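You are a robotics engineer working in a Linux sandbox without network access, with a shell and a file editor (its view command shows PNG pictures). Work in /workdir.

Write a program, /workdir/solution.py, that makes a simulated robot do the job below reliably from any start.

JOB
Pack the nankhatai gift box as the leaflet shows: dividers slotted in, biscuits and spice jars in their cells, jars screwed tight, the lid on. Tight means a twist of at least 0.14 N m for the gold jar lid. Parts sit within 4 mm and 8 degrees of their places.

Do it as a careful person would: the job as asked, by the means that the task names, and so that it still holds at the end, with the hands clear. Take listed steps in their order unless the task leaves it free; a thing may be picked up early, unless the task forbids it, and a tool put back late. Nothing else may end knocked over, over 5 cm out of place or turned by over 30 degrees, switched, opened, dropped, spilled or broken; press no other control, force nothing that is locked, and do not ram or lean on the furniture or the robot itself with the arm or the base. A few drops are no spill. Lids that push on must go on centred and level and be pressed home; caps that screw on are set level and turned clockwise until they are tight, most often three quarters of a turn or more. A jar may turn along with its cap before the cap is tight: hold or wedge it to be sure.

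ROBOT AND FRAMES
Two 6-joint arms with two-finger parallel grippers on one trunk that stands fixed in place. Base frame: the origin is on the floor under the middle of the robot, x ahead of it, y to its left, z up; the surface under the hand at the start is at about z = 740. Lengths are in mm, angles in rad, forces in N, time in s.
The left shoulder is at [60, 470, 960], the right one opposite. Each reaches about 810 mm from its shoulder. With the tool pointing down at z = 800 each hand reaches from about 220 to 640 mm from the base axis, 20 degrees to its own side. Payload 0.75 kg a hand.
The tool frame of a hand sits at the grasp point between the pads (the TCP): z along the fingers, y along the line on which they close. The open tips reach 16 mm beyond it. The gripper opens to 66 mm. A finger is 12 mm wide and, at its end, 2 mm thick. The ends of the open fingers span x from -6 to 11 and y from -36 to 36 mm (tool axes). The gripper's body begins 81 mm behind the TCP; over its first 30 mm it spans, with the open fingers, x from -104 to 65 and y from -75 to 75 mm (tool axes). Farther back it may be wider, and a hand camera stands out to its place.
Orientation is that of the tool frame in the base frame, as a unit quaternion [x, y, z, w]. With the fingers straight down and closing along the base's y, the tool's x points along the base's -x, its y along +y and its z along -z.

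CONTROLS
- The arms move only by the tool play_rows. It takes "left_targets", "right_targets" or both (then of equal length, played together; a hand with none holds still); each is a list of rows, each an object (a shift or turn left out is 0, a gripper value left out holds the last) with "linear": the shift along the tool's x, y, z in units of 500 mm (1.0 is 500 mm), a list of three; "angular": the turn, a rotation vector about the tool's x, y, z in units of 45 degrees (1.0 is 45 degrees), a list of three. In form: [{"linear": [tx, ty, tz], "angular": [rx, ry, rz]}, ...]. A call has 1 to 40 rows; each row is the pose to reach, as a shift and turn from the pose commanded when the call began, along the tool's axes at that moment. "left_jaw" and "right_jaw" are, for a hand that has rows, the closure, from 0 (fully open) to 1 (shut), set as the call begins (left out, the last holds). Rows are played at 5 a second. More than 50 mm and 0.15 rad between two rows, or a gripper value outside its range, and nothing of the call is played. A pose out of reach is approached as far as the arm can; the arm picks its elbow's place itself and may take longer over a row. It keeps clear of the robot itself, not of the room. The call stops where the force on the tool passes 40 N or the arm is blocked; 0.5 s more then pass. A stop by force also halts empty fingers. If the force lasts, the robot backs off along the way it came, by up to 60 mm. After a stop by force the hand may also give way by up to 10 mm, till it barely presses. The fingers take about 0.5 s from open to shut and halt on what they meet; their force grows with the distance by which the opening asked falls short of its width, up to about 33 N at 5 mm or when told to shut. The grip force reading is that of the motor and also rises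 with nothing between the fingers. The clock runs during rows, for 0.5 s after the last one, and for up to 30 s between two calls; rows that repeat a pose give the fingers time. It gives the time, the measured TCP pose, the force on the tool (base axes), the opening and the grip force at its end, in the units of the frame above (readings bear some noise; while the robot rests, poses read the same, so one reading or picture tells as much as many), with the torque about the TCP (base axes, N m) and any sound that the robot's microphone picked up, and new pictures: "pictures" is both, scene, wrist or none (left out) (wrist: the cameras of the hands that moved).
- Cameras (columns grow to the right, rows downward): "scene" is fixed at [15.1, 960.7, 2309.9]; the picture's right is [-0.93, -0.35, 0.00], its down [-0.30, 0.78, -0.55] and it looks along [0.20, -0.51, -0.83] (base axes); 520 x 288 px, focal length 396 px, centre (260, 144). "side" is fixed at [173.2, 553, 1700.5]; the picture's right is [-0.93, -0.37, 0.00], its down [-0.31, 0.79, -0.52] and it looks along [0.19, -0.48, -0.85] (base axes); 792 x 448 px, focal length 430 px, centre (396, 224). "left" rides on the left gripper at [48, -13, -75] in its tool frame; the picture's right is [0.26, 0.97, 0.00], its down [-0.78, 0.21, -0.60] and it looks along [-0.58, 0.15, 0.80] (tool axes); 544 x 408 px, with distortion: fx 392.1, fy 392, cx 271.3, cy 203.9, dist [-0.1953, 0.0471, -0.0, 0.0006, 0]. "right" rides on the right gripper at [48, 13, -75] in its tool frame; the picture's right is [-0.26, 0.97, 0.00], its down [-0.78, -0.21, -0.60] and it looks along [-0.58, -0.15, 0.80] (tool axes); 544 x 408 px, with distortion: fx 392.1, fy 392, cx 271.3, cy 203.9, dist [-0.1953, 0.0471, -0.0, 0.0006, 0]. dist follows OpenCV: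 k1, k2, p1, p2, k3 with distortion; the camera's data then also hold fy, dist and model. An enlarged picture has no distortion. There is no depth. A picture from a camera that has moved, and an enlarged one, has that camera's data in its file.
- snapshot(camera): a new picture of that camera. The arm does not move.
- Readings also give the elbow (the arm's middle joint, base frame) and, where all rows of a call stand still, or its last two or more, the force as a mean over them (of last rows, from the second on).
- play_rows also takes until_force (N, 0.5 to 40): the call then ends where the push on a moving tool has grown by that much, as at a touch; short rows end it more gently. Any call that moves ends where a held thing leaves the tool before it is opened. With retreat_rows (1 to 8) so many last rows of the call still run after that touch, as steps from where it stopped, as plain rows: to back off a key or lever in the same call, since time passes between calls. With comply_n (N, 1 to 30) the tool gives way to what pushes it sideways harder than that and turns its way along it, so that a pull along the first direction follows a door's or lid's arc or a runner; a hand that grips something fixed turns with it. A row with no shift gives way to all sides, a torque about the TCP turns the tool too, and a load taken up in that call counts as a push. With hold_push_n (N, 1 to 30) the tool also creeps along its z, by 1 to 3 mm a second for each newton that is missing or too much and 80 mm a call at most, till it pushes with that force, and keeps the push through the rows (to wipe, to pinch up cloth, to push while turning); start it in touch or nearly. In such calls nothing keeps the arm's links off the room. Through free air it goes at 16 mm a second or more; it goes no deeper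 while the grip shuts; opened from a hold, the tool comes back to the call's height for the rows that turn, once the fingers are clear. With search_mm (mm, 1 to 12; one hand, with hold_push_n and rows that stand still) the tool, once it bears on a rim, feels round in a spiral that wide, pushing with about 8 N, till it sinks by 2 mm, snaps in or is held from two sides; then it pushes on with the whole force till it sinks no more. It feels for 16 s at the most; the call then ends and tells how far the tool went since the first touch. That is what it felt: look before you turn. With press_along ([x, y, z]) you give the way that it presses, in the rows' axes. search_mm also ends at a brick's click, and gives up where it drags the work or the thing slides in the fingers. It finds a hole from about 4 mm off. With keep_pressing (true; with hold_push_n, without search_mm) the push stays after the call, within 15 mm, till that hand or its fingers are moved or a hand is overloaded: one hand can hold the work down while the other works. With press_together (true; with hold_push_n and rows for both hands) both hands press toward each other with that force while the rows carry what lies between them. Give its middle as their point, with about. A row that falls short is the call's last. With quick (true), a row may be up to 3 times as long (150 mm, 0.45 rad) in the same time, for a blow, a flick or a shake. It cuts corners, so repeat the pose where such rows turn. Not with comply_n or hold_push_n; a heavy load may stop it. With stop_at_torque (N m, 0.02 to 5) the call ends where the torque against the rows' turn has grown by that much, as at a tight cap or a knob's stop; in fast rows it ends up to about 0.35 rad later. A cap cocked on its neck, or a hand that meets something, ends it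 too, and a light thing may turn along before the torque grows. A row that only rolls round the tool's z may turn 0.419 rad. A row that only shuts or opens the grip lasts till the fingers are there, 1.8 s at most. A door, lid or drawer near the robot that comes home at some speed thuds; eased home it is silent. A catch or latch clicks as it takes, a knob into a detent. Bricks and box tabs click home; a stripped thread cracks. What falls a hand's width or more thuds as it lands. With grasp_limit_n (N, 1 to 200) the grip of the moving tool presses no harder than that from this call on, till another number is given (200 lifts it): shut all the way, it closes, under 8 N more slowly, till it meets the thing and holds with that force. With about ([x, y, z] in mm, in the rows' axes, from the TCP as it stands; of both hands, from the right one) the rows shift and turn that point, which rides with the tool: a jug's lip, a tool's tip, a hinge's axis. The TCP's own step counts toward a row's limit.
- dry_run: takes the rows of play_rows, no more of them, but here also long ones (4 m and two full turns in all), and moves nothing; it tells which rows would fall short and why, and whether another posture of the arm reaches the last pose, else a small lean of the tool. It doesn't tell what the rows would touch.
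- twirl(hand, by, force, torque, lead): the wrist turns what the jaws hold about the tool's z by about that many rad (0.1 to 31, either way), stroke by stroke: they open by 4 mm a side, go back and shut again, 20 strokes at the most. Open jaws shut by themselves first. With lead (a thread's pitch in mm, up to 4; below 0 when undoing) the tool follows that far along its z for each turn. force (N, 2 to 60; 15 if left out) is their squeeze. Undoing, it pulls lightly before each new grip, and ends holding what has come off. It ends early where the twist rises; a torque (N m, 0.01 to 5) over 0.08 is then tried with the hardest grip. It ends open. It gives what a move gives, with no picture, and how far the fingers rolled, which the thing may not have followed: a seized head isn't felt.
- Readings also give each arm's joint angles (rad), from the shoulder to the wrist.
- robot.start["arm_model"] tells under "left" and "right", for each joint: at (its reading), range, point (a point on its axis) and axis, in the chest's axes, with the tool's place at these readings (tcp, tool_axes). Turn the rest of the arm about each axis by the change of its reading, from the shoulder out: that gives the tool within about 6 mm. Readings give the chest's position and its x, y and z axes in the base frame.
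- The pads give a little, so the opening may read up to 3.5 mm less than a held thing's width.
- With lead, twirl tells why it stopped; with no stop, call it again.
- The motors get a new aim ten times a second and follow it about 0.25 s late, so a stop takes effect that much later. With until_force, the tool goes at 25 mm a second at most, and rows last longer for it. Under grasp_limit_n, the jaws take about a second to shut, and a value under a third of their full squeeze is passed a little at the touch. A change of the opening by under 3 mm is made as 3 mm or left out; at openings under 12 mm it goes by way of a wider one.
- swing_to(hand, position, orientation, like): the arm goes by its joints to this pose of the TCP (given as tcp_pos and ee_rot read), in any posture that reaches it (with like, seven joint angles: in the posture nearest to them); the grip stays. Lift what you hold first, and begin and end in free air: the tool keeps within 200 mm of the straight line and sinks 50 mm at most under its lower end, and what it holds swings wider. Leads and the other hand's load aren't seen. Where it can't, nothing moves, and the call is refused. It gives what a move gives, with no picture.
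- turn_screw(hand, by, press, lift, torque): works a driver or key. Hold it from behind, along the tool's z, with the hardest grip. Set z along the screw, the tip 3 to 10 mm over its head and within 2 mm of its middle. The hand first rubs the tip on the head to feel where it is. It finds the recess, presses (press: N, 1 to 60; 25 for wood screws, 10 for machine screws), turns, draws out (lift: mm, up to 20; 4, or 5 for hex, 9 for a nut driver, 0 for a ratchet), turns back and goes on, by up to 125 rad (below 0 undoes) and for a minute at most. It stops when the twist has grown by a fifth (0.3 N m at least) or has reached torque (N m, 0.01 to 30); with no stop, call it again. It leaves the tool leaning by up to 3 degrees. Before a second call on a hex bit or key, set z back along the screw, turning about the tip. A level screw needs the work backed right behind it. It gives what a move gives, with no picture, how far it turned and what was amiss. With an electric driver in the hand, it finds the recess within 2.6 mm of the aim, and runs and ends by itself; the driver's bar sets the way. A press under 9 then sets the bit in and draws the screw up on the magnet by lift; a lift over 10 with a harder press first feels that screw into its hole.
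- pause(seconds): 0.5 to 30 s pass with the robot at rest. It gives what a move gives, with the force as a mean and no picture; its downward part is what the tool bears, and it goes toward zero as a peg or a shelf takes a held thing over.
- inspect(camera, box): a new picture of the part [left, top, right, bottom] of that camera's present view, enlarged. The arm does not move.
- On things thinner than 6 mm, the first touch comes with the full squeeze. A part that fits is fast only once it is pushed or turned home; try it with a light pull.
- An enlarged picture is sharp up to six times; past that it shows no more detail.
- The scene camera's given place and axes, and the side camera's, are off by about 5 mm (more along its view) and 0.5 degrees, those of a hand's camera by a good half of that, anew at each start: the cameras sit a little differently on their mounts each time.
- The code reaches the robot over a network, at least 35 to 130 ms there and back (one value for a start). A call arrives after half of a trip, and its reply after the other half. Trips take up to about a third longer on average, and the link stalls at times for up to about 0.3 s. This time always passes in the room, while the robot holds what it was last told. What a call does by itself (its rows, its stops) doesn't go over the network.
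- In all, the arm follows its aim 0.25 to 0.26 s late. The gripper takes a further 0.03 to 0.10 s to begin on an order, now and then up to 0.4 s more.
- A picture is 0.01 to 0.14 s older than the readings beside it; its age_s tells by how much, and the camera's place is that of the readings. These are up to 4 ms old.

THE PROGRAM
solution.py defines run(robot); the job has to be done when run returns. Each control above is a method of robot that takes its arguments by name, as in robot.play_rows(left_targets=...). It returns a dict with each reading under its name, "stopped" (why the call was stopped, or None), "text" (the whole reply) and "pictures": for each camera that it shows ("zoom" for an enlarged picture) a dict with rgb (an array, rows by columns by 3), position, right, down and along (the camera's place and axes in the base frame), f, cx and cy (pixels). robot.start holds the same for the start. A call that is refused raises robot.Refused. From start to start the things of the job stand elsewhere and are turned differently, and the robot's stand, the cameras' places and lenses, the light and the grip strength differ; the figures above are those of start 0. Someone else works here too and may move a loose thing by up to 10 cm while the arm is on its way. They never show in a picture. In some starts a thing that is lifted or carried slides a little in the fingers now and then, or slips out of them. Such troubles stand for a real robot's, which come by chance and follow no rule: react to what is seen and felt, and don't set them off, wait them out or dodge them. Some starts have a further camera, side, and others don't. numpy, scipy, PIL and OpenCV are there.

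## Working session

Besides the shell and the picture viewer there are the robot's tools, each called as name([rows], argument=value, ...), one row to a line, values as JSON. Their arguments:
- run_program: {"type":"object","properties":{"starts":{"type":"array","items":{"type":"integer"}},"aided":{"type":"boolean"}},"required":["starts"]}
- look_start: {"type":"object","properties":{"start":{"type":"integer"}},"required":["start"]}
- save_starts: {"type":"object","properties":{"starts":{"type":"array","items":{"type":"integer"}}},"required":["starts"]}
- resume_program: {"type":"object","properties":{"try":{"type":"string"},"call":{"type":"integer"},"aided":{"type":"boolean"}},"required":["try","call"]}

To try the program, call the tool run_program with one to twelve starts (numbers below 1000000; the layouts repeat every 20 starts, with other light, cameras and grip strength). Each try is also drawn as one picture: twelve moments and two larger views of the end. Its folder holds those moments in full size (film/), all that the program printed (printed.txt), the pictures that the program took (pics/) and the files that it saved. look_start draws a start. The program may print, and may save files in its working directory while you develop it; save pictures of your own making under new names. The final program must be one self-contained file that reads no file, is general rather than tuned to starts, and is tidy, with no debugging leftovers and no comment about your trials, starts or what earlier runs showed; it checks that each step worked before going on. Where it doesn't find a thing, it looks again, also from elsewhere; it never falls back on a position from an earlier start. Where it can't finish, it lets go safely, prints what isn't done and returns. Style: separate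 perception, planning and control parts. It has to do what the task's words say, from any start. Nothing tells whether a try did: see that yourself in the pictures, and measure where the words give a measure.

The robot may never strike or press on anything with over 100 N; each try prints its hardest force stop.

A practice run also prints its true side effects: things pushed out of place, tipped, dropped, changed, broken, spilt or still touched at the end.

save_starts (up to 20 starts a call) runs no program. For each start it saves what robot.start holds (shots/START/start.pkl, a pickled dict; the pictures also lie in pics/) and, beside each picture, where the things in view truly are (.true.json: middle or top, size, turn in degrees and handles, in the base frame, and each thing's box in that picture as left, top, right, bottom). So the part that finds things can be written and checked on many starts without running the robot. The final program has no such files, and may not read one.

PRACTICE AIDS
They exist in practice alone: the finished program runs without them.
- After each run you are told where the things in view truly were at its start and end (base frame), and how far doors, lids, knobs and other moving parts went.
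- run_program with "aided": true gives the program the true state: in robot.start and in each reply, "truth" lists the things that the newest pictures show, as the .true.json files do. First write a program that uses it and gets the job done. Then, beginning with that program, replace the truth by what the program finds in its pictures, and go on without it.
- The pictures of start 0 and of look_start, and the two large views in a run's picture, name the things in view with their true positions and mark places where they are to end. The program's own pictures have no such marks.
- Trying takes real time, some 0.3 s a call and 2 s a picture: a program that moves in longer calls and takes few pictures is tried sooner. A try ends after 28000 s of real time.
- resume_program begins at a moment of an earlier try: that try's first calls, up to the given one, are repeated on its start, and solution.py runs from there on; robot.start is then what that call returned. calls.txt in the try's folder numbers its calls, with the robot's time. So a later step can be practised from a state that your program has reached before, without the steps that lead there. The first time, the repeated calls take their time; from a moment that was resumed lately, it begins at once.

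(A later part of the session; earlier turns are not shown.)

```bash
cd /workdir; ls; ls src runs; wc -l src/*; cat build.sh; cat src/a_geom.py
```

```text
__pycache__
build.sh
crop.py
err.pkl
fit1.pkl
fit2.pkl
kin.py
kin_test.py
lib0.py
lib1.py
lib2.py
mont.py
pics
run.txt
runs
shots
show_truth.py
show_truth2.py
solution.py
src
start0
t1.py
t10.py
t11.py
t12.py
t13.py
t2.py
t3.py
t4.py
t5.py
t6.py
t7.py
t8.py
t9.py
truth_all.pkl
v
views.py
vis0.py
runs:
002_start2
003_start2
004_start0
005_start0
006_start15
006_start16
006_start4
007_start0
007_start8
008_start0
009_start1
009_start11
009_start16
009_start23
009_start4
009_start7
010_start3
011_start0
012_start0
013_start0
014_start0

src:
a_geom.py
b_vision.py
c_parts.py
dev.py
e_calib.py
g_arm.py
x0.py
x1.py
x2.py
x3.py
x4.py
x5.py
  138 src/a_geom.py
  179 src/b_vision.py
  144 src/c_parts.py
   28 src/dev.py
   79 src/e_calib.py
  107 src/g_arm.py
   77 src/x0.py
   50 src/x1.py
   10 src/x2.py
   36 src/x3.py
   19 src/x4.py
   27 src/x5.py
  894 total
#!/bin/bash
cd /workdir/src; out=""; for n in "$@"; do out="$out $n.py"; done; cat $out > ../solution.py; python3 -m pyflakes ../solution.py 2>/dev/null | head; python3 -m py_compile ../solution.py
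"""Packs the nankhatai gift box in the order of its leaflet.

The hands calibrate themselves on the box, find the parts with their cameras,
and look at every part before, while and after they carry it.
Lengths are in mm; a pose is a 4 x 4 matrix in the base frame.
"""
import itertools
from dataclasses import dataclass, field

import cv2
import numpy as np
from scipy import ndimage
from scipy.optimize import least_squares
from scipy.spatial.transform import Rotation

# =============================================================================
# Geometry
# =============================================================================

DEG = np.pi / 180
EX, EY, EZ = np.eye(3)


def turn(rotvec):
    return Rotation.from_rotvec(rotvec).as_matrix()


def rotvec(matrix):
    return Rotation.from_matrix(matrix[:3, :3]).as_rotvec()


def rot_y(a):
    c, s = np.cos(a), np.sin(a)
    return np.array([[c, 0, s], [0, 1, 0], [-s, 0, c]])


def rot_z(a):
    c, s = np.cos(a), np.sin(a)
    return np.array([[c, -s, 0], [s, c, 0], [0, 0, 1]])


def pose(position=(0, 0, 0), rotation=np.eye(3)):
    out = np.eye(4)
    out[:3, :3], out[:3, 3] = rotation, position
    return out


def flat_pose(x, y, z, yaw=0.0):
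    return pose((x, y, z), rot_z(yaw))


def inverse(a):
    return pose(-a[:3, :3].T @ a[:3, 3], a[:3, :3].T)


def apply(a, points):
    return np.asarray(points, float) @ a[:3, :3].T + a[:3, 3]


def shifted(a, shift):
    return pose(a[:3, 3] + shift, a[:3, :3])


def nudged(a, step):
    """The pose shifted by step[:3] and turned about its own origin by step[3:] (base axes)."""
    return pose(a[:3, 3] + step[:3], turn(step[3:]) @ a[:3, :3])


def difference(a, b):
    """The step that nudges b to a."""
    return np.r_[a[:3, 3] - b[:3, 3], rotvec(a[:3, :3] @ b[:3, :3].T)]


def yaw_of(a):
    return np.arctan2(a[1, 0] - a[0, 1], a[0, 0] + a[1, 1])


def tilt_of(a):
    return np.arccos(min(1.0, abs(a[2, 2])))


def wrapped(angle, period=2 * np.pi):
    return (angle + period / 2) % period - period / 2


def norm(v):
    return np.linalg.norm(v, axis=-1)


def unit(v):
    return v / np.maximum(norm(v), 1e-9)[..., None]


def orthonormal(matrix):
    u, _, v = np.linalg.svd(matrix)
    return u @ v


TOOL_DOWN = rot_y(np.pi)


class Kinematics:
    """Closed-form kinematics of one arm, with the lengths of robot.start["arm_model"]."""

    def __init__(self, start, side):
        model = start["arm_model"][side]
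        self.joints = [i for i, axis in enumerate(model["axis"]) if np.any(axis)]
        points = np.array(model["point"])[self.joints] + start["chest position"]
        self.limits = np.array(model["range"])[self.joints]
        self.sense = np.sign(model["axis"][0][2])
        self.shoulder = points[1]
        upper = points[2] - points[1]
        self.upper = norm(upper)
        self.crank = np.arctan2(norm(upper[:2]) * np.sign(upper[:2] @ (points[4] - points[1])[:2]),
                                upper[2]) - model["at"][1]
        self.fore = norm(points[4] - points[2])
        self.hand = norm(np.add(model["tcp"], start["chest position"]) - points[4])

    def forward(self, q):
        swing = rot_z(self.sense * q[0])
        fore = swing @ rot_y(q[1] + q[2])
        tool = fore @ rot_z(self.sense * q[3]) @ rot_y(q[4]) @ rot_z(self.sense * q[5])
        upper = swing @ rot_y(q[1] + self.crank)
        return pose(self.shoulder + self.upper * upper[:, 2] + self.fore * fore[:, 2]
                    + self.hand * tool[:, 2], tool)

    def inverse(self, tool):
        """Joint angles with the elbow up and the wrist bent down; past its reach the arm is stretched."""
        wrist = tool[:3, 3] - self.hand * tool[:3, 2] - self.shoulder
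        heading, out, reach = np.arctan2(wrist[1], wrist[0]), norm(wrist[:2]), norm(wrist)
        bend = np.arccos(np.clip((reach ** 2 - self.upper ** 2 - self.fore ** 2)
                                 / (2 * self.upper * self.fore), -1, 1))
        upper = np.arctan2(out, wrist[2]) - np.arctan2(self.fore * np.sin(bend),
                                                       self.upper + self.fore * np.cos(bend))
        m = (rot_z(heading) @ rot_y(upper + bend)).T @ tool[:3, :3]
        return np.array([self.sense * heading, upper - self.crank, bend + self.crank,
                         self.sense * np.arctan2(m[1, 2], m[0, 2]), np.arccos(np.clip(m[2, 2], -1, 1)),
                         self.sense * np.arctan2(m[2, 1], -m[2, 0])])
```

```bash
cd /workdir; cat src/b_vision.py src/c_parts.py
```

```text
# =============================================================================
# Perception: pictures and the fitting of outlines to them
# =============================================================================

def tones(rgb):
    """Redness, yellowness and brightness as logarithms: their steps don't depend on the light."""
    log = np.log(np.asarray(rgb, np.float32) + 4)
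    return np.stack([log[..., 0] - log[..., 1], log[..., 1] - log[..., 2], log.mean(-1)], -1)


def sample(image, pixels):
    grid = pixels.reshape(len(pixels), -1, 2).astype(np.float32)
    out = cv2.remap(image, grid, None, cv2.INTER_LINEAR, borderMode=cv2.BORDER_REPLICATE)
    return out.reshape(pixels.shape[:-1] + image.shape[2:])


class Picture:
    """A picture with the true pose of its camera and a mask of what the fingers hide."""

    def __init__(self, shot, camera):
        self.camera = camera
        self.rgb = shot["rgb"].astype(np.float32)
        self.tones = tones(cv2.GaussianBlur(self.rgb, (0, 0), 0.7))
        self.size = np.array(self.rgb.shape[1::-1])
        self.focal = np.array([shot["f"], shot.get("fy", shot["f"])])
        self.centre = np.array([shot["cx"], shot["cy"]]) - 0.5
        self.dist = np.array(shot.get("dist", np.zeros(5)))
        self.hidden = np.zeros(self.rgb.shape[:2], np.uint8)

    def project(self, points):
        local = (np.asarray(points, float) - self.camera[:3, 3]) @ self.camera[:3, :3]
        flat = local[..., :2] / np.maximum(local[..., 2:], 1.0)
        x, y = flat[..., 0], flat[..., 1]
        k1, k2, p1, p2, k3 = self.dist
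        r2 = np.minimum(x * x + y * y, 1.5)
        gain = 1 + r2 * (k1 + r2 * (k2 + r2 * k3))
        bent = np.stack([x * gain + 2 * p1 * x * y + p2 * (r2 + 2 * x * x),
                         y * gain + 2 * p2 * x * y + p1 * (r2 + 2 * y * y)], -1)
        return bent * self.focal + self.centre

    def shows(self, pixels, margin=3):
        inside = np.all((pixels > margin) & (pixels < self.size - 1 - margin), -1)
        index = np.clip(pixels, 0, self.size - 1).astype(int)
        return inside & (self.hidden[index[..., 1], index[..., 0]] == 0)

    def hide(self, points, margin=3):
        """Masks the convex body with these corners."""
        hull = cv2.convexHull(np.clip(self.project(points), -4000, 4000).astype(np.int32))
        cv2.fillConvexPoly(self.hidden, hull, 1)
        cv2.polylines(self.hidden, [hull], True, 1, 2 * margin)


class Outline:
    """Points on a part's visible edges, in its own frame.

    Each has the edge's direction, the way across it and the step in tones that is
    expected that way (zero where any step will do).
    """

    def __init__(self):
        self.rows = []

    def add(self, points, along, across, step):
        self.rows.append(np.stack(np.broadcast_arrays(points, along, across, step), 1).astype(float))

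    def line(self, a, b, across, step, spacing=6.0):
        a, b = np.asarray(a, float), np.asarray(b, float)
        count = max(2, int(round(norm(b - a) / spacing)))
        self.add(a + np.outer((np.arange(count) + 0.5) / count, b - a), unit(b - a), across, step)

    def ring(self, radius, height, step, keep=None, count=48):
        """A level circle; keep picks its points by their outward normals."""
        angles = np.arange(count) * 2 * np.pi / count
        outward = np.stack([np.cos(angles), np.sin(angles), 0 * angles], 1)
        outward = outward if keep is None else outward[keep(outward)]
        self.add(radius * outward + height * EZ, np.cross(EZ, outward), outward, step)

    def arrays(self, part_pose):
        rows = np.concatenate(self.rows)
        rotation = part_pose[:3, :3].T
        return apply(part_pose, rows[:, 0]), rows[:, 1] @ rotation, rows[:, 2] @ rotation, rows[:, 3]


@dataclass
class Block:
    """An upright cuboid that stands for a thing in checks of sight and clearance."""
    pose: np.ndarray
    half: np.ndarray

    def cuts(self, eye, points):
        """Which lines of sight from the eye to the points pass through the block."""
        local = inverse(self.pose)
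        start = apply(local, eye)
        way = apply(local, points) - start
        way = np.where(abs(way) < 1e-6, 1e-6, way)
        a, b = (-self.half - start) / way, (self.half - start) / way
        enter, leave = np.minimum(a, b).max(1), np.maximum(a, b).min(1)
        return (enter < leave) & (leave > 0) & (enter < 1 - 1.0 / norm(way))

    def distance(self, points):
        return norm(np.maximum(abs(apply(inverse(self.pose), points)) - self.half, 0))


def find_edges(picture, pixels, normals, steps, reach):
    """Distance along each normal to the best edge within reach pixels, and whether there is one."""
    offsets = np.arange(-reach - 3, reach + 3.01, 0.5)
    sideways = np.stack([normals[:, 1], -normals[:, 0]], 1)
    grid = (pixels[:, None, None] + offsets[None, :, None, None] * normals[:, None, None]
            + np.array([-1, 0, 1])[None, None, :, None] * sideways[:, None, None])
    profile = sample(picture.tones, grid).mean(2)
    change = profile[:, 6:] - profile[:, :-6]
    size = (steps ** 2).sum(1)[:, None]
    strength = np.where(size > 0, (change * steps[:, None]).sum(2) / np.maximum(size, 1e-6),
                        norm(change * [3.5, 3.5, 2.5]))[:, 3:-3]
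    near = offsets[6:-6]
    peak = strength >= ndimage.maximum_filter1d(strength, 5, axis=1)
    best = (np.minimum(strength, 1.2) * peak * (1 - 0.4 * (near / (reach + 1)) ** 2)).argmax(1)
    rows = np.arange(len(pixels))
    colours = sample(picture.rgb, grid).mean(2)[rows[:, None], best[:, None] + np.arange(1, 12)]
    span = colours[:, -1] - colours[:, 0]
    mix = ((colours - colours[:, :1]) * span[:, None]).sum(2) / ((span ** 2).sum(1)[:, None] + 1e-6)
    distance = near[best] + 2.75 - 0.5 * np.clip(mix, 0, 1).sum(1)
    found = (strength[rows, best] > 0.3) & picture.shows(pixels + distance[:, None] * normals, 2)
    return distance, found


@dataclass
class Fit:
    """A part's fitted pose, the information behind it and how much of its outline matched."""
    pose: np.ndarray
    information: np.ndarray
    matched: int
    seen: int

    @property
    def share(self):
        return self.matched / max(self.seen, 1)

    def good(self, share, count):
        return self.share >= share and self.matched >= count


def edge_equations(picture, outline, part_pose, reach, blocks):
    """Linear equations, in pixels, for the nudge that lays the outline on the picture's edges."""
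    eye = picture.camera[:3, 3]
    points, along, across, steps = outline(apply(inverse(part_pose), eye)).arrays(part_pose)
    pixels = picture.project(points)
    seen = picture.shows(pixels)
    for block in blocks:
        seen &= ~block.cuts(eye, points)
    if not seen.any():
        return np.zeros((0, 6)), np.zeros(0), 0
    points, along, across, steps, pixels = (a[seen] for a in (points, along, across, steps, pixels))
    slope = (picture.project(points[:, None] + 0.1 * np.eye(3)) - pixels[:, None]) * 10
    tangent = unit(np.einsum("ni,nij->nj", along, slope))
    normals = np.stack([-tangent[:, 1], tangent[:, 0]], 1)
    normals *= np.where(np.einsum("ni,nij,nj->n", across, slope, normals) < 0, -1, 1)[:, None]
    distance, found = find_edges(picture, pixels, normals, steps, reach)
    gain = np.einsum("nij,nj->ni", slope, normals)
    return np.hstack([gain, np.cross(points - part_pose[:3, 3], gain)])[found], distance[found], len(points)


def fit_outline(pictures, outline, guess, spread, reaches=(10, 6, 3, 2), blocks=(), start=None, slack=1.2):
    """Fits a part's pose to pictures. spread (mm, rad) says how far it may be from the guess."""
    prior = np.diag(1 / np.asarray(spread, float) ** 2) if np.ndim(spread) == 1 else np.linalg.inv(spread)
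    current = guess if start is None else start
    for reach in reaches:
        parts = [edge_equations(p, outline, current, reach, blocks) for p in pictures]
        gain, distance = np.vstack([p[0] for p in parts]), np.concatenate([p[1] for p in parts])
        off, step = difference(current, guess), np.zeros(6)
        for scale in np.geomspace(reach, max(0.5, reach / 6), 6):
            weight = 1 / (1 + ((distance - gain @ step) / scale) ** 2) / max(1.0, scale ** 2)
            information = (gain.T * weight) @ gain
            step = np.linalg.solve(information + prior, (gain.T * weight) @ distance - prior @ off)
        current = nudged(current, step)
    matched = int((abs(distance - gain @ step) < slack).sum())
    return Fit(current, information, matched, sum(p[2] for p in parts))


# =============================================================================
# Perception: the shapes of the parts (each part's origin is the middle of its foot)
# =============================================================================

TABLE = 740.0
BOX_FOOT = np.array([106.0, 98.5])      # half sizes; x is the box's long way
BOX_OUTER = np.array([100.5, 93.0])
BOX_INNER = np.array([92.5, 85.0])
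BOX_FLOOR, BOX_RIM = 6.3, 27.0
GROOVE_AT = np.array([31.25, 28.75])
GROOVE_HALF = 1.65

GOLD, WOOD, WHITE, RED = np.array([[0.13, 0.69, 0], [0.24, 0.37, 0], [0, 0.09, 0], [1.3, -0.1, 0]])
DARKER, ANY = np.array([0, 0, -0.35]), np.zeros(3)


def walls():
    """For each side of a rectangle: its axis, its outward normal and its direction."""
    return [(axis, sign * np.eye(3)[axis], np.eye(3)[1 - axis]) for axis in (0, 1) for sign in (1, -1)]


def box_outline(eye):
    out = Outline()
    for axis, normal, along in walls():
        inner, outer, foot, groove = BOX_INNER[axis], BOX_OUTER[axis], BOX_FOOT[axis], GROOVE_AT[1 - axis]
        side = eye @ normal

        def edge(offset, height, a, b, across, step):
            base = offset * normal + height * EZ
            out.line(base + a * along, base + b * along, across, step)

        end = BOX_INNER[1 - axis] - 3
        for a, b in ((-end, -groove - 5), (5 - groove, groove - 5), (groove + 5, end)):
            edge(inner, BOX_FLOOR if side < inner else BOX_RIM, a, b, -normal, WHITE - GOLD)
            if side < inner - 25:
                edge(inner, BOX_RIM, a, b, -normal - EZ, DARKER)
        end = BOX_OUTER[1 - axis] - 2
        covered = (outer - side) * (BOX_RIM - BOX_FLOOR) / max(eye[2] - BOX_RIM, 1.0)
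        if side > outer:
            edge(outer, BOX_FLOOR, -end, end, normal, RED - GOLD)
        elif covered < foot - outer - 2:
            edge(outer, BOX_RIM, -end, end, normal, RED - GOLD)
        elif covered > foot - outer + 1:
            edge(outer, BOX_RIM, -end, end, normal, WOOD - GOLD)
        if side > outer + 25:
            edge(outer, BOX_RIM, -end, end, normal - EZ, DARKER)
        if side < inner - 25:
            for at, lip in itertools.product((-groove, groove), (-1, 1)):
                base = inner * normal + (at + lip * GROOVE_HALF) * along
                out.line(base + (BOX_FLOOR + 2) * EZ, base + (BOX_RIM - 4) * EZ, -lip * along, DARKER, 2.5)
    return out


DIVIDER_HALF, DIVIDER_TOP = 1.25, 21.0


def divider_outline(eye, length, notch_at, notches_up):
    out = Outline()
    side, end = np.sign(eye[1]) * EY, length / 2
    near, far, top = side * DIVIDER_HALF, -side * DIVIDER_HALF, DIVIDER_TOP * EZ
    for a, b in ((4 - end, -notch_at - 4), (4 - notch_at, notch_at - 4), (notch_at + 4, end - 4)):
        out.line(a * EX + far + top, b * EX + far + top, EZ - side, ANY)
        out.line(a * EX + near + top, b * EX + near + top, side - EZ, DARKER)
        out.line(a * EX + near, b * EX + near, side - EZ, ANY)
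    for sign in (-1, 1):
        base = sign * end * EX + (far if sign * eye[0] > end else near)
        out.line(base + 4 * EZ, base + 17 * EZ, sign * EX, ANY, 1.5)
        for lip in (-1, 1):
            base = (sign * notch_at + lip * GROOVE_HALF) * EX + near + (12 if notches_up else 4) * EZ
            out.line(base, base + 5 * EZ, -lip * EX, ANY, 1.5)
    return out


JAR_HALF, JAR_SHOULDER, JAR_TOP, JAR_DISC = 23.0, 30.0, 44.0, 14.5
FILL_HALF, FILL_TOP = 20.5, 28.0


def jar_outline(eye):
    out = Outline()
    out.ring(JAR_DISC, JAR_TOP, ANY)
    for axis, normal, along in walls():
        base = FILL_HALF * normal + FILL_TOP * EZ
        if eye @ normal < FILL_HALF:
            out.line(base - 16 * along, base + 16 * along, normal, ANY, 3)
    return out


CAP_RADIUS, CAP_TOP = 21.0, 12.0


def cap_outline(eye):
    out = Outline()
    out.ring(CAP_RADIUS - 1, CAP_TOP, ANY)
    return out


CASE_RADIUS, CASE_RIM, DOME = 24.0, 22.0, np.array([22.3, 22.3, 11.0])
DOME_MIDDLE = 20.0


def biscuit_outline(eye):
    out = Outline()
    sight = (eye - DOME_MIDDLE * EZ) / DOME
    axis, near = unit(sight), 1 / norm(sight)
    first = unit(np.cross(axis, EX + 0.1 * EY))
    angles = np.arange(48) * np.pi / 24
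    radial = np.outer(np.cos(angles), first) + np.outer(np.sin(angles), np.cross(axis, first))
    points = (near * axis + np.sqrt(1 - near ** 2) * radial) * DOME + DOME_MIDDLE * EZ
    out.add(points, unit(np.cross(axis, radial) * DOME), unit(radial / DOME), ANY)
    return out


LID_HALF, LID_WINDOW, LID_TOP = np.array([105.5, 98.0]), np.array([79.5, 72.0]), 55.0
KNOB_RADIUS, KNOB_TOP = 12.0, 76.0
REDDER = np.array([0.9, -0.1, 0])


def lid_outline(eye):
    out = Outline()
    for axis, normal, along in walls():
        def edge(offset, height, end, across, step):
            base = offset * normal + height * EZ
            out.line(base - end * along, base + end * along, across, step)

        outer, end = LID_HALF[axis], LID_HALF[1 - axis] - 4
        if eye @ normal > outer:
            edge(outer, 0, end, normal - EZ, -REDDER)
        else:
            edge(outer, LID_TOP, end, normal, -REDDER)
        if eye @ normal > outer + 25:
            edge(outer, LID_TOP, end, normal - EZ, DARKER)
        if eye @ normal > -LID_WINDOW[axis]:
            edge(LID_WINDOW[axis], LID_TOP, LID_WINDOW[1 - axis] - 4, normal, REDDER)
    out.ring(KNOB_RADIUS - 2, KNOB_TOP, ANY, count=24)
    return out


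def finger_corners(gap, sign):
    """Corners of one finger, a wedge that widens from its tip, in the tool frame."""
    levels = ((16, -3, 9, 2), (-50, -29, 29, 28), (-70, -22, 22, 24))
    return np.array([[x, sign * (gap / 2 + y), z] for z, back, front, thick in levels
                     for x in (back, front) for y in (0, thick)])
```

```bash
cd /workdir; cat src/e_calib.py src/g_arm.py
```

```text
# =============================================================================
# Perception: where a hand truly is
# =============================================================================

class HandModel:
    """Turns a hand's readings into its true pose and that of its camera.

    The errors are: an offset in each joint, a shift and turn of the whole arm, and a
    shift and turn of the camera on its mount. They are fitted to pictures of the box.
    """
    SPREAD = np.r_[np.array([1.2, 0.8, 0.8, 3, 1.2, 2.5]) * DEG, [4] * 3, [0.4 * DEG] * 3, [3] * 3, [0.3 * DEG] * 3]

    def __init__(self, kinematics, reading, shot):
        self.kinematics = kinematics
        self.given_mount = inverse(reading) @ camera_reading(shot)
        self.pivot = pose((420, 0, TABLE))
        self.set_errors(np.zeros(len(self.SPREAD)))

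    def set_errors(self, errors):
        self.errors = errors
        values = errors * self.SPREAD
        self.offsets = values[:6]
        self.base = nudged(self.pivot, values[6:12]) @ inverse(self.pivot)
        self.mount = nudged(self.given_mount, values[12:])

    def tool(self, joints):
        return self.base @ self.kinematics.forward(joints + self.offsets)

    def joints(self, tool):
        return self.kinematics.inverse(inverse(self.base) @ tool) - self.offsets


def camera_reading(shot):
    return pose(shot["position"], orthonormal(np.stack([shot["right"], shot["down"], shot["along"]], 1)))


class Calibration:
    """Fits both hands' errors, and the box's place, to all sightings of the box."""
    FLOOR = np.diag(np.r_[[0.25] * 3, [0.07 * DEG] * 3] ** 2)

    def __init__(self, models):
        self.models = models
        self.places = []
        self.sightings = []

    def new_place(self, box):
        """Begins a series of sightings during which the box stands still."""
        self.places.append(np.r_[box[:2, 3], yaw_of(box) * 100])

    def box(self, place=None):
        x, y, yaw = self.places[-1] if place is None else place
        return flat_pose(x, y, TABLE, yaw / 100)

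    def add(self, model, joints, picture, fit):
        covariance = np.linalg.inv(fit.information + np.diag([1e-3] * 3 + [10] * 3)) * 2 + self.FLOOR
        whitening = np.linalg.cholesky(np.linalg.inv(covariance)).T
        self.sightings.append((model, joints, inverse(picture.camera) @ fit.pose, whitening, len(self.places) - 1))

    def misfits(self, places):
        return np.array([whitening @ difference(model.tool(joints) @ model.mount @ seen, self.box(places[place]))
                         for model, joints, seen, whitening, place in self.sightings])

    def solve(self):
        """Returns each sighting's misfit, in standard deviations."""
        count = len(self.models) * len(HandModel.SPREAD)

        def residuals(x):
            for model, errors in zip(self.models, np.split(x[:count], len(self.models))):
                model.set_errors(errors)
            misfit = self.misfits(x[count:].reshape(-1, 3))
            return np.r_[(misfit / (1 + (norm(misfit)[:, None] / 8) ** 2) ** 0.25).ravel(), x[:count]]

        best = least_squares(residuals, np.concatenate([m.errors for m in self.models] + self.places),
                             x_scale="jac", max_nfev=12).x
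        residuals(best)
        self.places = list(best[count:].reshape(-1, 3))
        return norm(self.misfits(self.places))


# =============================================================================
# Control: one arm
# =============================================================================

class Arm:
    """Moves one hand to true poses, making up for the sag and the friction of its joints."""
    ROW_TURN = 0.11
    OPEN = 66.0
    REVERSAL = np.array([0.7, 0.7, 1.5, 2, 2, 2]) / 1000

    def __init__(self, robot, side):
        self.robot, self.side = robot, side
        self.kinematics = Kinematics(robot.start, side)
        self.read(robot.start)
        self.model = HandModel(self.kinematics, self.reading, robot.start["pictures"][side])
        self.drag = np.zeros(6)
        self.command = self.joints + self.lag(self.joints, self.drag)

    def read(self, reply):
        self.reply = reply
        self.reading = pose(reply[self.side + "_tcp_pos"],
                            Rotation.from_quat(reply[self.side + "_ee_rot"]).as_matrix())
        self.joints = self.kinematics.inverse(self.reading)
        self.gap = reply[self.side + "_finger_gap"]

    def call(self, control, **arguments):
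        reply = getattr(self.robot, control)(**arguments)
        self.read(reply)
        self.other.read(reply)
        return reply

    @property
    def tool(self):
        return self.model.tool(self.joints)

    def lag(self, q, drag):
        """Command less reading for each joint; drag is +1 or -1 by the way that it last moved."""
        upper, fore = np.sin(q[1] + self.kinematics.crank), np.sin(q[1] + q[2])
        hand = 0.2 * (fore * np.cos(q[4]) + np.cos(q[1] + q[2]) * np.sin(q[4]) * np.cos(q[3]))
        sag = np.array([0, -14 * upper - 12 * fore - 29 * hand, -7 * fore + 4 * hand, 0, -13 * hand, 0])
        friction = np.array([2.2, 8 + 9 * abs(upper) + 5 * hand, 5.4, 2.8, 3.2, 2.2])
        return (sag + drag * friction) / 1000

    def line(self, a, b, step):
        """Joint angles along the straight way between two true poses."""
        change = difference(b, a)
        count = int(np.ceil(max(norm(change[:3]) / step, norm(change[3:]) / self.ROW_TURN, 1e-3)))
        return [self.model.joints(nudged(a, change * k / count)) for k in range(1, count + 1)]

    def sweep(self, a, b, step=35.0, angle=ROW_TURN):
        """Joint angles along the straight way between two sets of joint angles."""
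        for count in itertools.count(1):
            path = [a + (b - a) * k / count for k in range(count + 1)]
            poses = [self.kinematics.forward(q) for q in path]
            changes = np.array([difference(p, q) for p, q in zip(poses[1:], poses)])
            if norm(changes[:, :3]).max() <= step and norm(changes[:, 3:]).max() <= angle:
                return path[1:]

    def follow(self, path, opening=None, hold=1, touch=False, **options):
        """Plays a path of joint angles. With touch, a lag at its end counts as contact, not as drift."""
        before, commands = self.joints, [self.command]
        for previous, q in zip([self.joints] + path, path):
            self.drag = np.clip(self.drag + (q - previous) / self.REVERSAL, -1, 1)
            commands += self.sweep(commands[-1], q + self.lag(q, self.drag), 48.0, 0.14)
        commands = commands[1:] + commands[-1:] * hold
        while commands:
            origin, part, commands = inverse(self.kinematics.forward(self.command)), commands[:40], commands[40:]
            self.command = part[-1]
            rows = [origin @ self.kinematics.forward(q) for q in part]
            call = {self.side + "_targets": [{"linear": (row[:3, 3] / 500).tolist(),
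                                              "angular": (rotvec(row) / (np.pi / 4)).tolist()} for row in rows]}
            if opening is not None:
                call[self.side + "_jaw"] = float(np.clip(1 - opening / self.OPEN, 0, 1))
            self.call("play_rows", **call, **({} if commands else options))
        if not touch:
            self.settle(before)
        return self.reply

    def settle(self, before):
        """Takes the arm's place in free air as the new base of the friction model."""
        sag = self.lag(self.joints, 0)
        held = np.clip((self.command - self.joints - sag) / (self.lag(self.joints, 1) - sag), -1, 1)
        self.drag = np.where(abs(self.joints - before) > 0.003, self.drag, held)
        self.command = self.joints + self.lag(self.joints, self.drag)

    def move(self, target, step=30.0, **options):
        return self.follow(self.line(self.tool, target, step), **options)

    def swing(self, target, **options):
        return self.follow(self.sweep(self.joints, self.model.joints(target)), **options)

    def grip(self, opening, force=200, rows=1, **options):
        still = [{"linear": [0, 0, 0], "angular": [0, 0, 0]}] * rows
        return self.call("play_rows", grasp_limit_n=force, **options, **{
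            self.side + "_targets": still, self.side + "_jaw": float(np.clip(1 - opening / self.OPEN, 0, 1))})

    def picture(self):
        """The hand camera's present view."""
        shot = self.reply.get("pictures", {}).get(self.side)
        if shot is None:
            shot = self.robot.snapshot(camera=self.side)["pictures"][self.side]
        picture = Picture(shot, self.tool @ self.model.mount)
        for sign in (-1, 1):
            picture.hide(apply(self.tool, finger_corners(self.gap, sign)))
        return picture
```

```bash
cd /workdir; cat src/dev.py src/x0.py src/x3.py src/x5.py; cat lib2.py views.py
```

```text
import pickle, time
np.set_printoptions(precision=2,suppress=True,linewidth=200)
class Log:
    def __init__(s,robot):
        s._r=robot; s.start=robot.start; s.Refused=robot.Refused; s.n=0; s.f=open('log.pkl','wb'); s.keep('start',{},robot.start)
    def keep(s,n,kw,r):
        d={k:v for k,v in r.items() if k!='pictures'}
        d['pictures']={c:{a:(b if a!='rgb' else cv2.imencode('.png',b)[1].tobytes()) for a,b in p.items()} for c,p in r.get('pictures',{}).items()}
        pickle.dump((n,kw,d),s.f); s.f.flush(); s.last=r
    def __getattr__(s,n):
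        def f(**kw):
            r=getattr(s._r,n)(**kw); s.n+=1; s.keep(n,kw,r); return r
        return f
class _P(pickle.Pickler):
    def persistent_id(s,o): return 'robot' if isinstance(o,Log) else None
    def reducer_override(s,o):
        if (isinstance(o,type) or callable(o)) and getattr(o,'__name__',None) in globals() and globals()[o.__name__] is o and getattr(o,'__module__',None)==__name__: return (eval,('__import__("builtins")._G["%s"]'%o.__name__,))
        return NotImplemented
def save_state(robot,name,state):
    with open(f'ck_{name}.pkl','wb') as f: _P(f).dump((robot.n,state))
    print(f'[checkpoint {name} after call {robot.n}]')
def load_state(robot,path):
    import builtins; builtins._G=globals()
    u=type('U',(pickle.Unpickler,),{'persistent_load':lambda s,p:robot})(open(path,'rb'))
    n,state=u.load(); robot.n=n
    return state
def aim(arm,target,dist,az,out=0,lat=0,yaw=0):
    R=rot_z(az)@rot_y(-out*DEG)@turn(EX*lat*DEG)@rot_z(yaw*DEG)@TOOL_DOWN
    m=arm.model.mount
    return pose(target-R@(m[:3,3]+m[:3,:3]@unit(np.array([0,-.27,1]))*dist),R)
def reach(arm,T):
    q=arm.model.joints(T); return q[2]>.15 and np.all(q>arm.kinematics.limits[:,0]+.05) and np.all(q<arm.kinematics.limits[:,1]-.05)
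def heading(arm,p): return np.arctan2(*(p-arm.kinematics.shoulder)[[1,0]])
def quick_calib(robot):
    A={s:Arm(robot,s) for s in ('left','right')}
    A['left'].other,A['right'].other=A['right'],A['left']
    t=[t for t in robot.start['truth'] if t['name']=='gift box'][0]
    cal=Calibration([a.model for a in A.values()]); cal.new_place(flat_pose(*t['centre'][:2],740,t['yaw']*DEG))
    A['right'].swing(pose([300,-450,1000],TOOL_DOWN))
    for side,sg in (('left',-1),('right',1)):
        a=A[side]; first=True
        for dist,yaw,out,lat in ((300,0,10,0),(230,0,25,0),(400,0,40,0),(250,40,15,25),(250,90,20,0),(250,-40,15,-25),(250,-90,20,0),(350,-30,30,-20),(350,30,30,20)):
            b=cal.box(); T=aim(a,b[:3,3],dist,heading(a,b[:3,3]),out,lat,yaw)
            if not reach(a,T): continue
            a.swing(T,pictures='wrist'); p=a.picture()
            f=fit_outline([p],box_outline,b,[15,15,10,.08,.08,.08],(30,20,12,6,3,2))
            if f.good(.6,80): cal.add(a.model,a.joints,p,f)
            t0=time.time(); r=cal.solve(); print(side,f.matched,f.seen,r,round(time.time()-t0,2))
        a.swing(pose([300,-450*sg,1000],TOOL_DOWN))
        print(a.model.errors*a.model.SPREAD/np.r_[[DEG]*6,1,1,1,[DEG]*3,1,1,1,[DEG]*3])
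    print(cal.places)
    for a in A.values(): a.shot0=robot.start['pictures'][a.side]
    return A,cal
SAVED=[]
def keep(name,p,arm):
    SAVED.append((name,p.rgb.astype(np.uint8),p.camera,p.focal,p.centre,p.dist,arm.tool,arm.gap)); pickle.dump(SAVED,open('views.pkl','wb'))
def zoom(arm,P,w):
    p=arm.picture(); c=p.project(P); h=w*.75
    x=np.clip(c[0]-w/2,0,544-w); y=np.clip(c[1]-h/2,0,408-h)
    shot=arm.robot.inspect(camera=arm.side,box=[int(x),int(y),int(x+w),int(y+h)])['pictures']['zoom']
    return Picture(shot,p.camera)
from functools import partial
LONG=partial(divider_outline,length=192,notch_at=31.25,notches_up=True); SHORT=partial(divider_outline,length=177,notch_at=28.75,notches_up=False)
def fmt(d): return np.r_[d[:3],d[3:]/DEG]
def grasp(yaw,tip,tilt=0,pad=2.5):
    R=rot_z(yaw)@rot_y(-tilt)@TOOL_DOWN
    return pose(np.array(tip,float)-R@[pad,0,16],R)
def rep(tag,a,T=None):
    r=a.reply; print(tag,'t',round(r['t'],1),'err',None if T is None else fmt(difference(a.tool,T)),'F',r[a.side+'_ft_force'],'M',r[a.side+'_torque'],'gap',a.gap,r[a.side+'_grip_force'],r['stopped'],[l for l in r['text'].split('\n') if not l.startswith(('left_','right_','t:','chest','pictures','truth','left joints','right joints'))])
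def go(a,T,z=880,**k):
    a.move(shifted(a.tool,[0,0,max(0,z-a.tool[2,3])]),hold=0); a.swing(shifted(T,[0,0,max(0,z-T[2,3])]),hold=0); a.move(T,**k)
def fine(a,T,tol=.5,**k):
    for i in range(3):
        d=difference(a.tool,T)
        if norm(d[:3])<tol and norm(d[3:])<.25*DEG: break
        a.move(T,hold=2,**k)
def look(a,P,dist,yaw=0,out=0):
    for o in range(out,50,5):
        T=aim(a,P,dist,heading(a,P),o,0,yaw)
        if reach(a,T): break
    go(a,T,pictures='wrist',opening=66); p=a.picture(); keep('v',p,a); return p
def truth(robot,n,i=0):
    t=[t for t in robot.last['truth'] if n in t['name']][i]; return flat_pose(*t['centre'][:2],t['foot_top_z'][0],t['yaw']*DEG)
def watch(a,box,w=300):
    cam=a.tool@a.model.mount; p=Picture(a.robot.start['pictures'][a.side] if not hasattr(a,'shot0') else a.shot0,cam); c=p.project(box[:3,3]+[0,0,25]); h=w*.75
    x=np.clip(c[0]-w/2,0,544-w); y=np.clip(c[1]-h/2,0,408-h)
    z=Picture(a.robot.inspect(camera=a.side,box=[int(x),int(y),int(x+w),int(y+h)])['pictures']['zoom'],cam); keep('w',z,a); return z
def best_yaw(a,P,G,ns=2):
    c=[P@pose((0,0,0),rot_z(k*2*np.pi/ns)) for k in range(ns)]
    return min(c,key=lambda P:abs(a.model.joints(P@G)[5]))
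FLAT=[5,5,.3,.002,.002,.05]

def seebox(R,box,w=330):
    z=watch(R,box,w); fb=fit_outline([z],box_outline,box,[3,3,1,.003,.003,.02],(8,4,3,2)); print(' box',fmt(difference(fb.pose,box)),fb.matched,fb.seen)
    return z,flat_pose(*fb.pose[:2,3],740,yaw_of(fb.pose))
def observer(R,box,dist=430,out=20):
    T=aim(R,box[:3,3]+[0,0,25],dist,heading(R,box[:3,3]),out); m=R.model.mount
    go(R,T,opening=66)

def resume(robot,ck):
    robot=Log(robot); st=load_state(robot,'/workdir/runs/'+ck)
    for a in st[0].values(): a.read(robot.start); a.drag=np.zeros(6); a.command=a.joints+a.lag(a.joints,0)
    return (robot,)+tuple(st)
def run(robot):
    robot=Log(robot); T0={n:[flat_pose(*t['centre'][:2],t['foot_top_z'][0],t['yaw']*DEG) for t in robot.start['truth'] if n in t['name']] for n in ('long','short','saffron','pistachio','clove','gold','rose','cocoa','cardamom','box lid')}
    A,cal=quick_calib(robot); L,R=A['left'],A['right']; box=cal.box()
    G=grasp(np.pi/2,(-96.5,0,12)); T=box@G
    go(L,shifted(T,[0,0,30]),opening=30); L.move(T,step=10); L.grip(0,20)
    new=flat_pose(360,25,740,-90*DEG); T=new@inverse(box)@L.tool
    L.move(T,step=8,touch=True); L.grip(30); L.move(shifted(L.tool,[0,0,60]))
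    p=look(L,new[:3,3],300,0,10); f=fit_outline([p],box_outline,new,[10,10,.3,.002,.002,.1],(20,12,6,3,2)); box=f.pose; print('box',fmt(difference(box,new)),f.matched,f.seen)
    observer(R,box); z,box=seebox(R,box)
    for name,i,ol,slot in (('long',0,LONG,flat_pose(0,28.75,6.3)),('long',1,LONG,flat_pose(0,-28.75,6.3)),('short',0,SHORT,flat_pose(31.25,0,6.3,np.pi/2)),('short',1,SHORT,flat_pose(-31.25,0,6.3,np.pi/2))):
        P=T0[name][i]; p=look(L,P[:3,3],240,0,15)
        f=fit_outline([p],ol,P,[3,3,.5,.005,.005,.02],(6,4,3,2)); print(name,i,'found',fmt(difference(f.pose,P)),f.matched,f.seen)
        G=grasp(0,(0,0,9)); P=best_yaw(L,f.pose,G); T=P@G
        go(L,shifted(T,[0,0,20]),opening=20); L.move(T,step=8); L.grip(0); rep('gripped',L,T); held=inverse(L.tool)@P; held[1,3]=0
        L.move(shifted(L.tool,[0,0,15]),step=5)
        S=best_yaw(L,box@slot,inverse(held)); T=shifted(S,[0,0,45])@inverse(held)
        go(L,T,z=850)
        for h in (26,16,8,0):
            T=shifted(S,[0,0,h])@inverse(held); L.move(T,step=4,touch=h<20); rep('down %d'%h,L,T)
        L.grip(16); go(L,pose([330,300,900],L.tool[:3,:3]))
        z,box=seebox(R,box); fd=fit_outline([z],ol,box@slot,[2,2,3,.02,.03,.02],(6,4,3,2))
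        print(' after div',fmt(difference(fd.pose,box@slot)),fd.matched,fd.seen)
    save_state(robot,'div',(A,cal,T0,box))
    for name,x in (('saffron',-62.5),('pistachio',0),('clove',62.5)):
        P=T0[name][0]; p=look(L,P[:3,3]+[0,0,30],150)
        f=fit_outline([p],jar_outline,P,[3,3,.5,.005,.005,.02],(8,4,3,2)); print(name,'found',fmt(difference(f.pose,P)),f.matched,f.seen)
        G=grasp(0,(0,0,23)); P=best_yaw(L,f.pose,G,4); T=P@G
        go(L,shifted(T,[0,0,30]),opening=66); L.move(T,step=8); L.grip(0,20); rep('gripped',L,T); held=inverse(L.tool)@P; held[1,3]=0
        S=best_yaw(L,box@flat_pose(x,0,6.3),inverse(held)); T=shifted(S,[0,0,50])@inverse(held)
        go(L,T,z=880,pictures='wrist'); p=L.picture(); keep('own',p,L); rep('hover',L,T)
        f=fit_outline([p],jar_outline,L.tool@held,[2,2,2,.03,.03,.03],(12,6,3,2)); print(' in hand',fmt(difference(f.pose,L.tool@held)),f.matched,f.seen)
        watch(R,shifted(L.tool,[0,0,-25]),120)
        for h in (26,8,0):
            T=shifted(S,[0,0,h])@inverse(held); L.move(T,step=5,touch=h<2); rep('down %d'%h,L,T)
        L.grip(56); L.move(shifted(L.tool,[0,0,60]))
    save_state(robot,'jar',(A,cal,T0,box))
def run(robot):
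    robot,A,cal,T0,box=resume(robot,'013_start0/ck_div.pkl'); L,R=A['left'],A['right']
    L.move(shifted(L.tool,[0,0,90]))
    for k,(cx,cy) in enumerate(((328,417),(322,329),(292,203))):
        x=(-62.5,0,62.5)[k]
        J=box@flat_pose(x,0,6.3); p=look(L,J[:3,3]+[0,0,40],150)
        f=fit_outline([p],jar_outline,J,[3,3,.3,.003,.003,.05],(12,6,3,2)); print('jar',fmt(difference(f.pose,J)),f.matched,f.seen); J=f.pose
        P=flat_pose(cx,cy,748); p=look(L,P[:3,3]+[0,0,12],150)
        f=fit_outline([p],cap_outline,P,[10,10,.5,.005,.005,.02],(40,20,8,4,2)); print('cap',fmt(difference(f.pose,P)),f.matched,f.seen)
        P=flat_pose(*f.pose[:2,3],748,heading(L,P[:3,3])); G=grasp(0,(0,0,3),pad=0); T=P@G
        go(L,shifted(T,[0,0,30]),opening=60); L.move(T,step=8); L.grip(0,15); rep('gripped',L,T); held=inverse(L.tool)@P; held[1,3]=0
        S=flat_pose(*J[:2,3],746.3,heading(L,J[:3,3])); T=shifted(S,[0,0,70])@inverse(held)
        go(L,T,z=880,pictures='wrist'); p=L.picture(); keep('own',p,L)
        f=fit_outline([p],cap_outline,L.tool@held,[2,2,2,.03,.03,.03],(12,6,3,2)); print(' in hand',fmt(difference(f.pose,L.tool@held)),f.matched,f.seen)
        for h in (55,47,42,38,34,30):
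            T=shifted(S,[0,0,h])@inverse(held); L.move(T,step=4,touch=h<45); rep('down %d'%h,L,T)
            if L.tool[2,3]-T[2,3]>3: break
        watch(R,shifted(J,[0,0,10]),110)
        if k==0: save_state(robot,'cap0',(A,cal,T0,box))
        before=L.tool
        r=L.call('twirl',hand='left',by=9,force=15,torque=(.2,.25,.3)[k],lead=3); rep('twirl',L,before)
        watch(R,shifted(J,[0,0,10]),110)
        L.drag=np.zeros(6); L.command=L.joints+L.lag(L.joints,0)
        L.move(shifted(L.tool,[0,0,90]),opening=56)
        p=look(L,J[:3,3]+[0,0,40],150)
    go(L,pose([330,300,900],TOOL_DOWN)); z,box=seebox(R,box)
    save_state(robot,'caps',(A,cal,T0,box))
import pickle,cv2,numpy as np
src=''.join(open(f'/workdir/src/{n}.py').read() for n in ('a_geom','b_vision','c_parts','e_calib'))
exec(src)
from mont import mont
np.set_printoptions(precision=2,suppress=True,linewidth=200)
def pic(v):
    p=Picture(dict(rgb=v[1],f=v[3][0],fy=v[3][1],cx=v[4][0]+.5,cy=v[4][1]+.5,dist=v[5]),v[2]); p.tool=v[6]; p.gap=v[7]; return p
def ray(p,px):
    px=np.asarray(px,float).reshape(-1,1,2)
    K=np.array([[p.focal[0],0,p.centre[0]],[0,p.focal[1],p.centre[1]],[0,0,1]])
    u=cv2.undistortPointsIter(px,K,p.dist,None,None,(3,50,1e-9))[:,0]
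    return np.c_[u,np.ones(len(u))]@p.camera[:3,:3].T
def onplane(p,px,P0,n):
    r=ray(p,px); e=p.camera[:3,3]; return e+r*(((P0-e)@n)/(r@n))[:,None]
def rectify(p,T,xr,yr,k,gain=1.0,grid=10):
    """view of plane z=0 of pose T"""
    xs=np.arange(xr[0],xr[1],1/k)+.5/k; ys=np.arange(yr[0],yr[1],1/k)+.5/k
    X,Y=np.meshgrid(xs,ys); P=apply(T,np.stack([X,Y,0*X],-1))
    px=p.project(P).astype(np.float32)
    im=cv2.remap(p.rgb,px,None,cv2.INTER_CUBIC)
    im=np.clip(255*(np.clip(im,0,255)/255)**(1/gain),0,255).astype(np.uint8)[:,:,::-1].copy()
    ov=im.copy()
    for x in range(int(np.ceil(xr[0]/grid))*grid,int(xr[1])+1,grid):
        u=int((x-xr[0])*k); cv2.line(ov,(u,0),(u,im.shape[0]),(0,255,255),1); cv2.putText(im,str(x),(u+2,12),0,.4,(0,255,255),1)
    for y in range(int(np.ceil(yr[0]/grid))*grid,int(yr[1])+1,grid):
        u=int((y-yr[0])*k); cv2.line(ov,(0,u),(im.shape[1],u),(0,255,255),1); cv2.putText(im,str(y),(2,u-2),0,.4,(0,255,255),1)
    return cv2.addWeighted(im,.75,ov,.25,0)
def draw(p,outline,P,k=1,im=None,col=(0,255,255),reach=2,blocks=()):
    if im is None: im=cv2.resize(np.clip(p.rgb*min(3,200/np.percentile(p.rgb,98)),0,255)[:,:,::-1].astype(np.uint8),None,fx=k,fy=k,interpolation=cv2.INTER_CUBIC)
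    pts,al,ac,st=outline(apply(inverse(P),p.camera[:3,3])).arrays(P)
    px=p.project(pts); ok=p.shows(px)
    for b in blocks: ok&=~b.cuts(p.camera[:3,3],pts)
    for q in px[ok]: cv2.circle(im,tuple(((q+.5)*k*16-8).astype(int)),14,col,-1,cv2.LINE_AA,4)
    return im
def fingers(p):
    for s in (-1,1): p.hide(apply(p.tool,finger_corners(p.gap,s)))
    return p
def log(run):
    f=open(run+'/log.pkl','rb'); out=[]
    while 1:
        try: out.append(pickle.load(f))
        except Exception: return out
def shot(p):
    p=dict(p); p['rgb']=cv2.imdecode(np.frombuffer(p['rgb'],np.uint8),1); return p
def fmt(d): return np.r_[d[:3],d[3:]/DEG]
def reading(r,side): return pose(r[side+'_tcp_pos'],Rotation.from_quat(r[side+'_ee_rot']).as_matrix())
from lib2 import *
import sys
V=[pic(v) for v in pickle.load(open(sys.argv[1]+'/views.pkl','rb'))]
idx=eval(sys.argv[2]) if len(sys.argv)>2 else range(len(V))
ims=[]
for i in idx:
    p=V[i]; im=cv2.resize(np.clip(p.rgb*min(2.5,230/np.percentile(p.rgb,99)),0,255)[:,:,::-1].astype(np.uint8),(544,408)); cv2.putText(im,str(i),(5,20),0,0.7,(0,255,255),2); ims.append(im)
mont(ims,'v/m1.png',4,.88); print(len(V))
```

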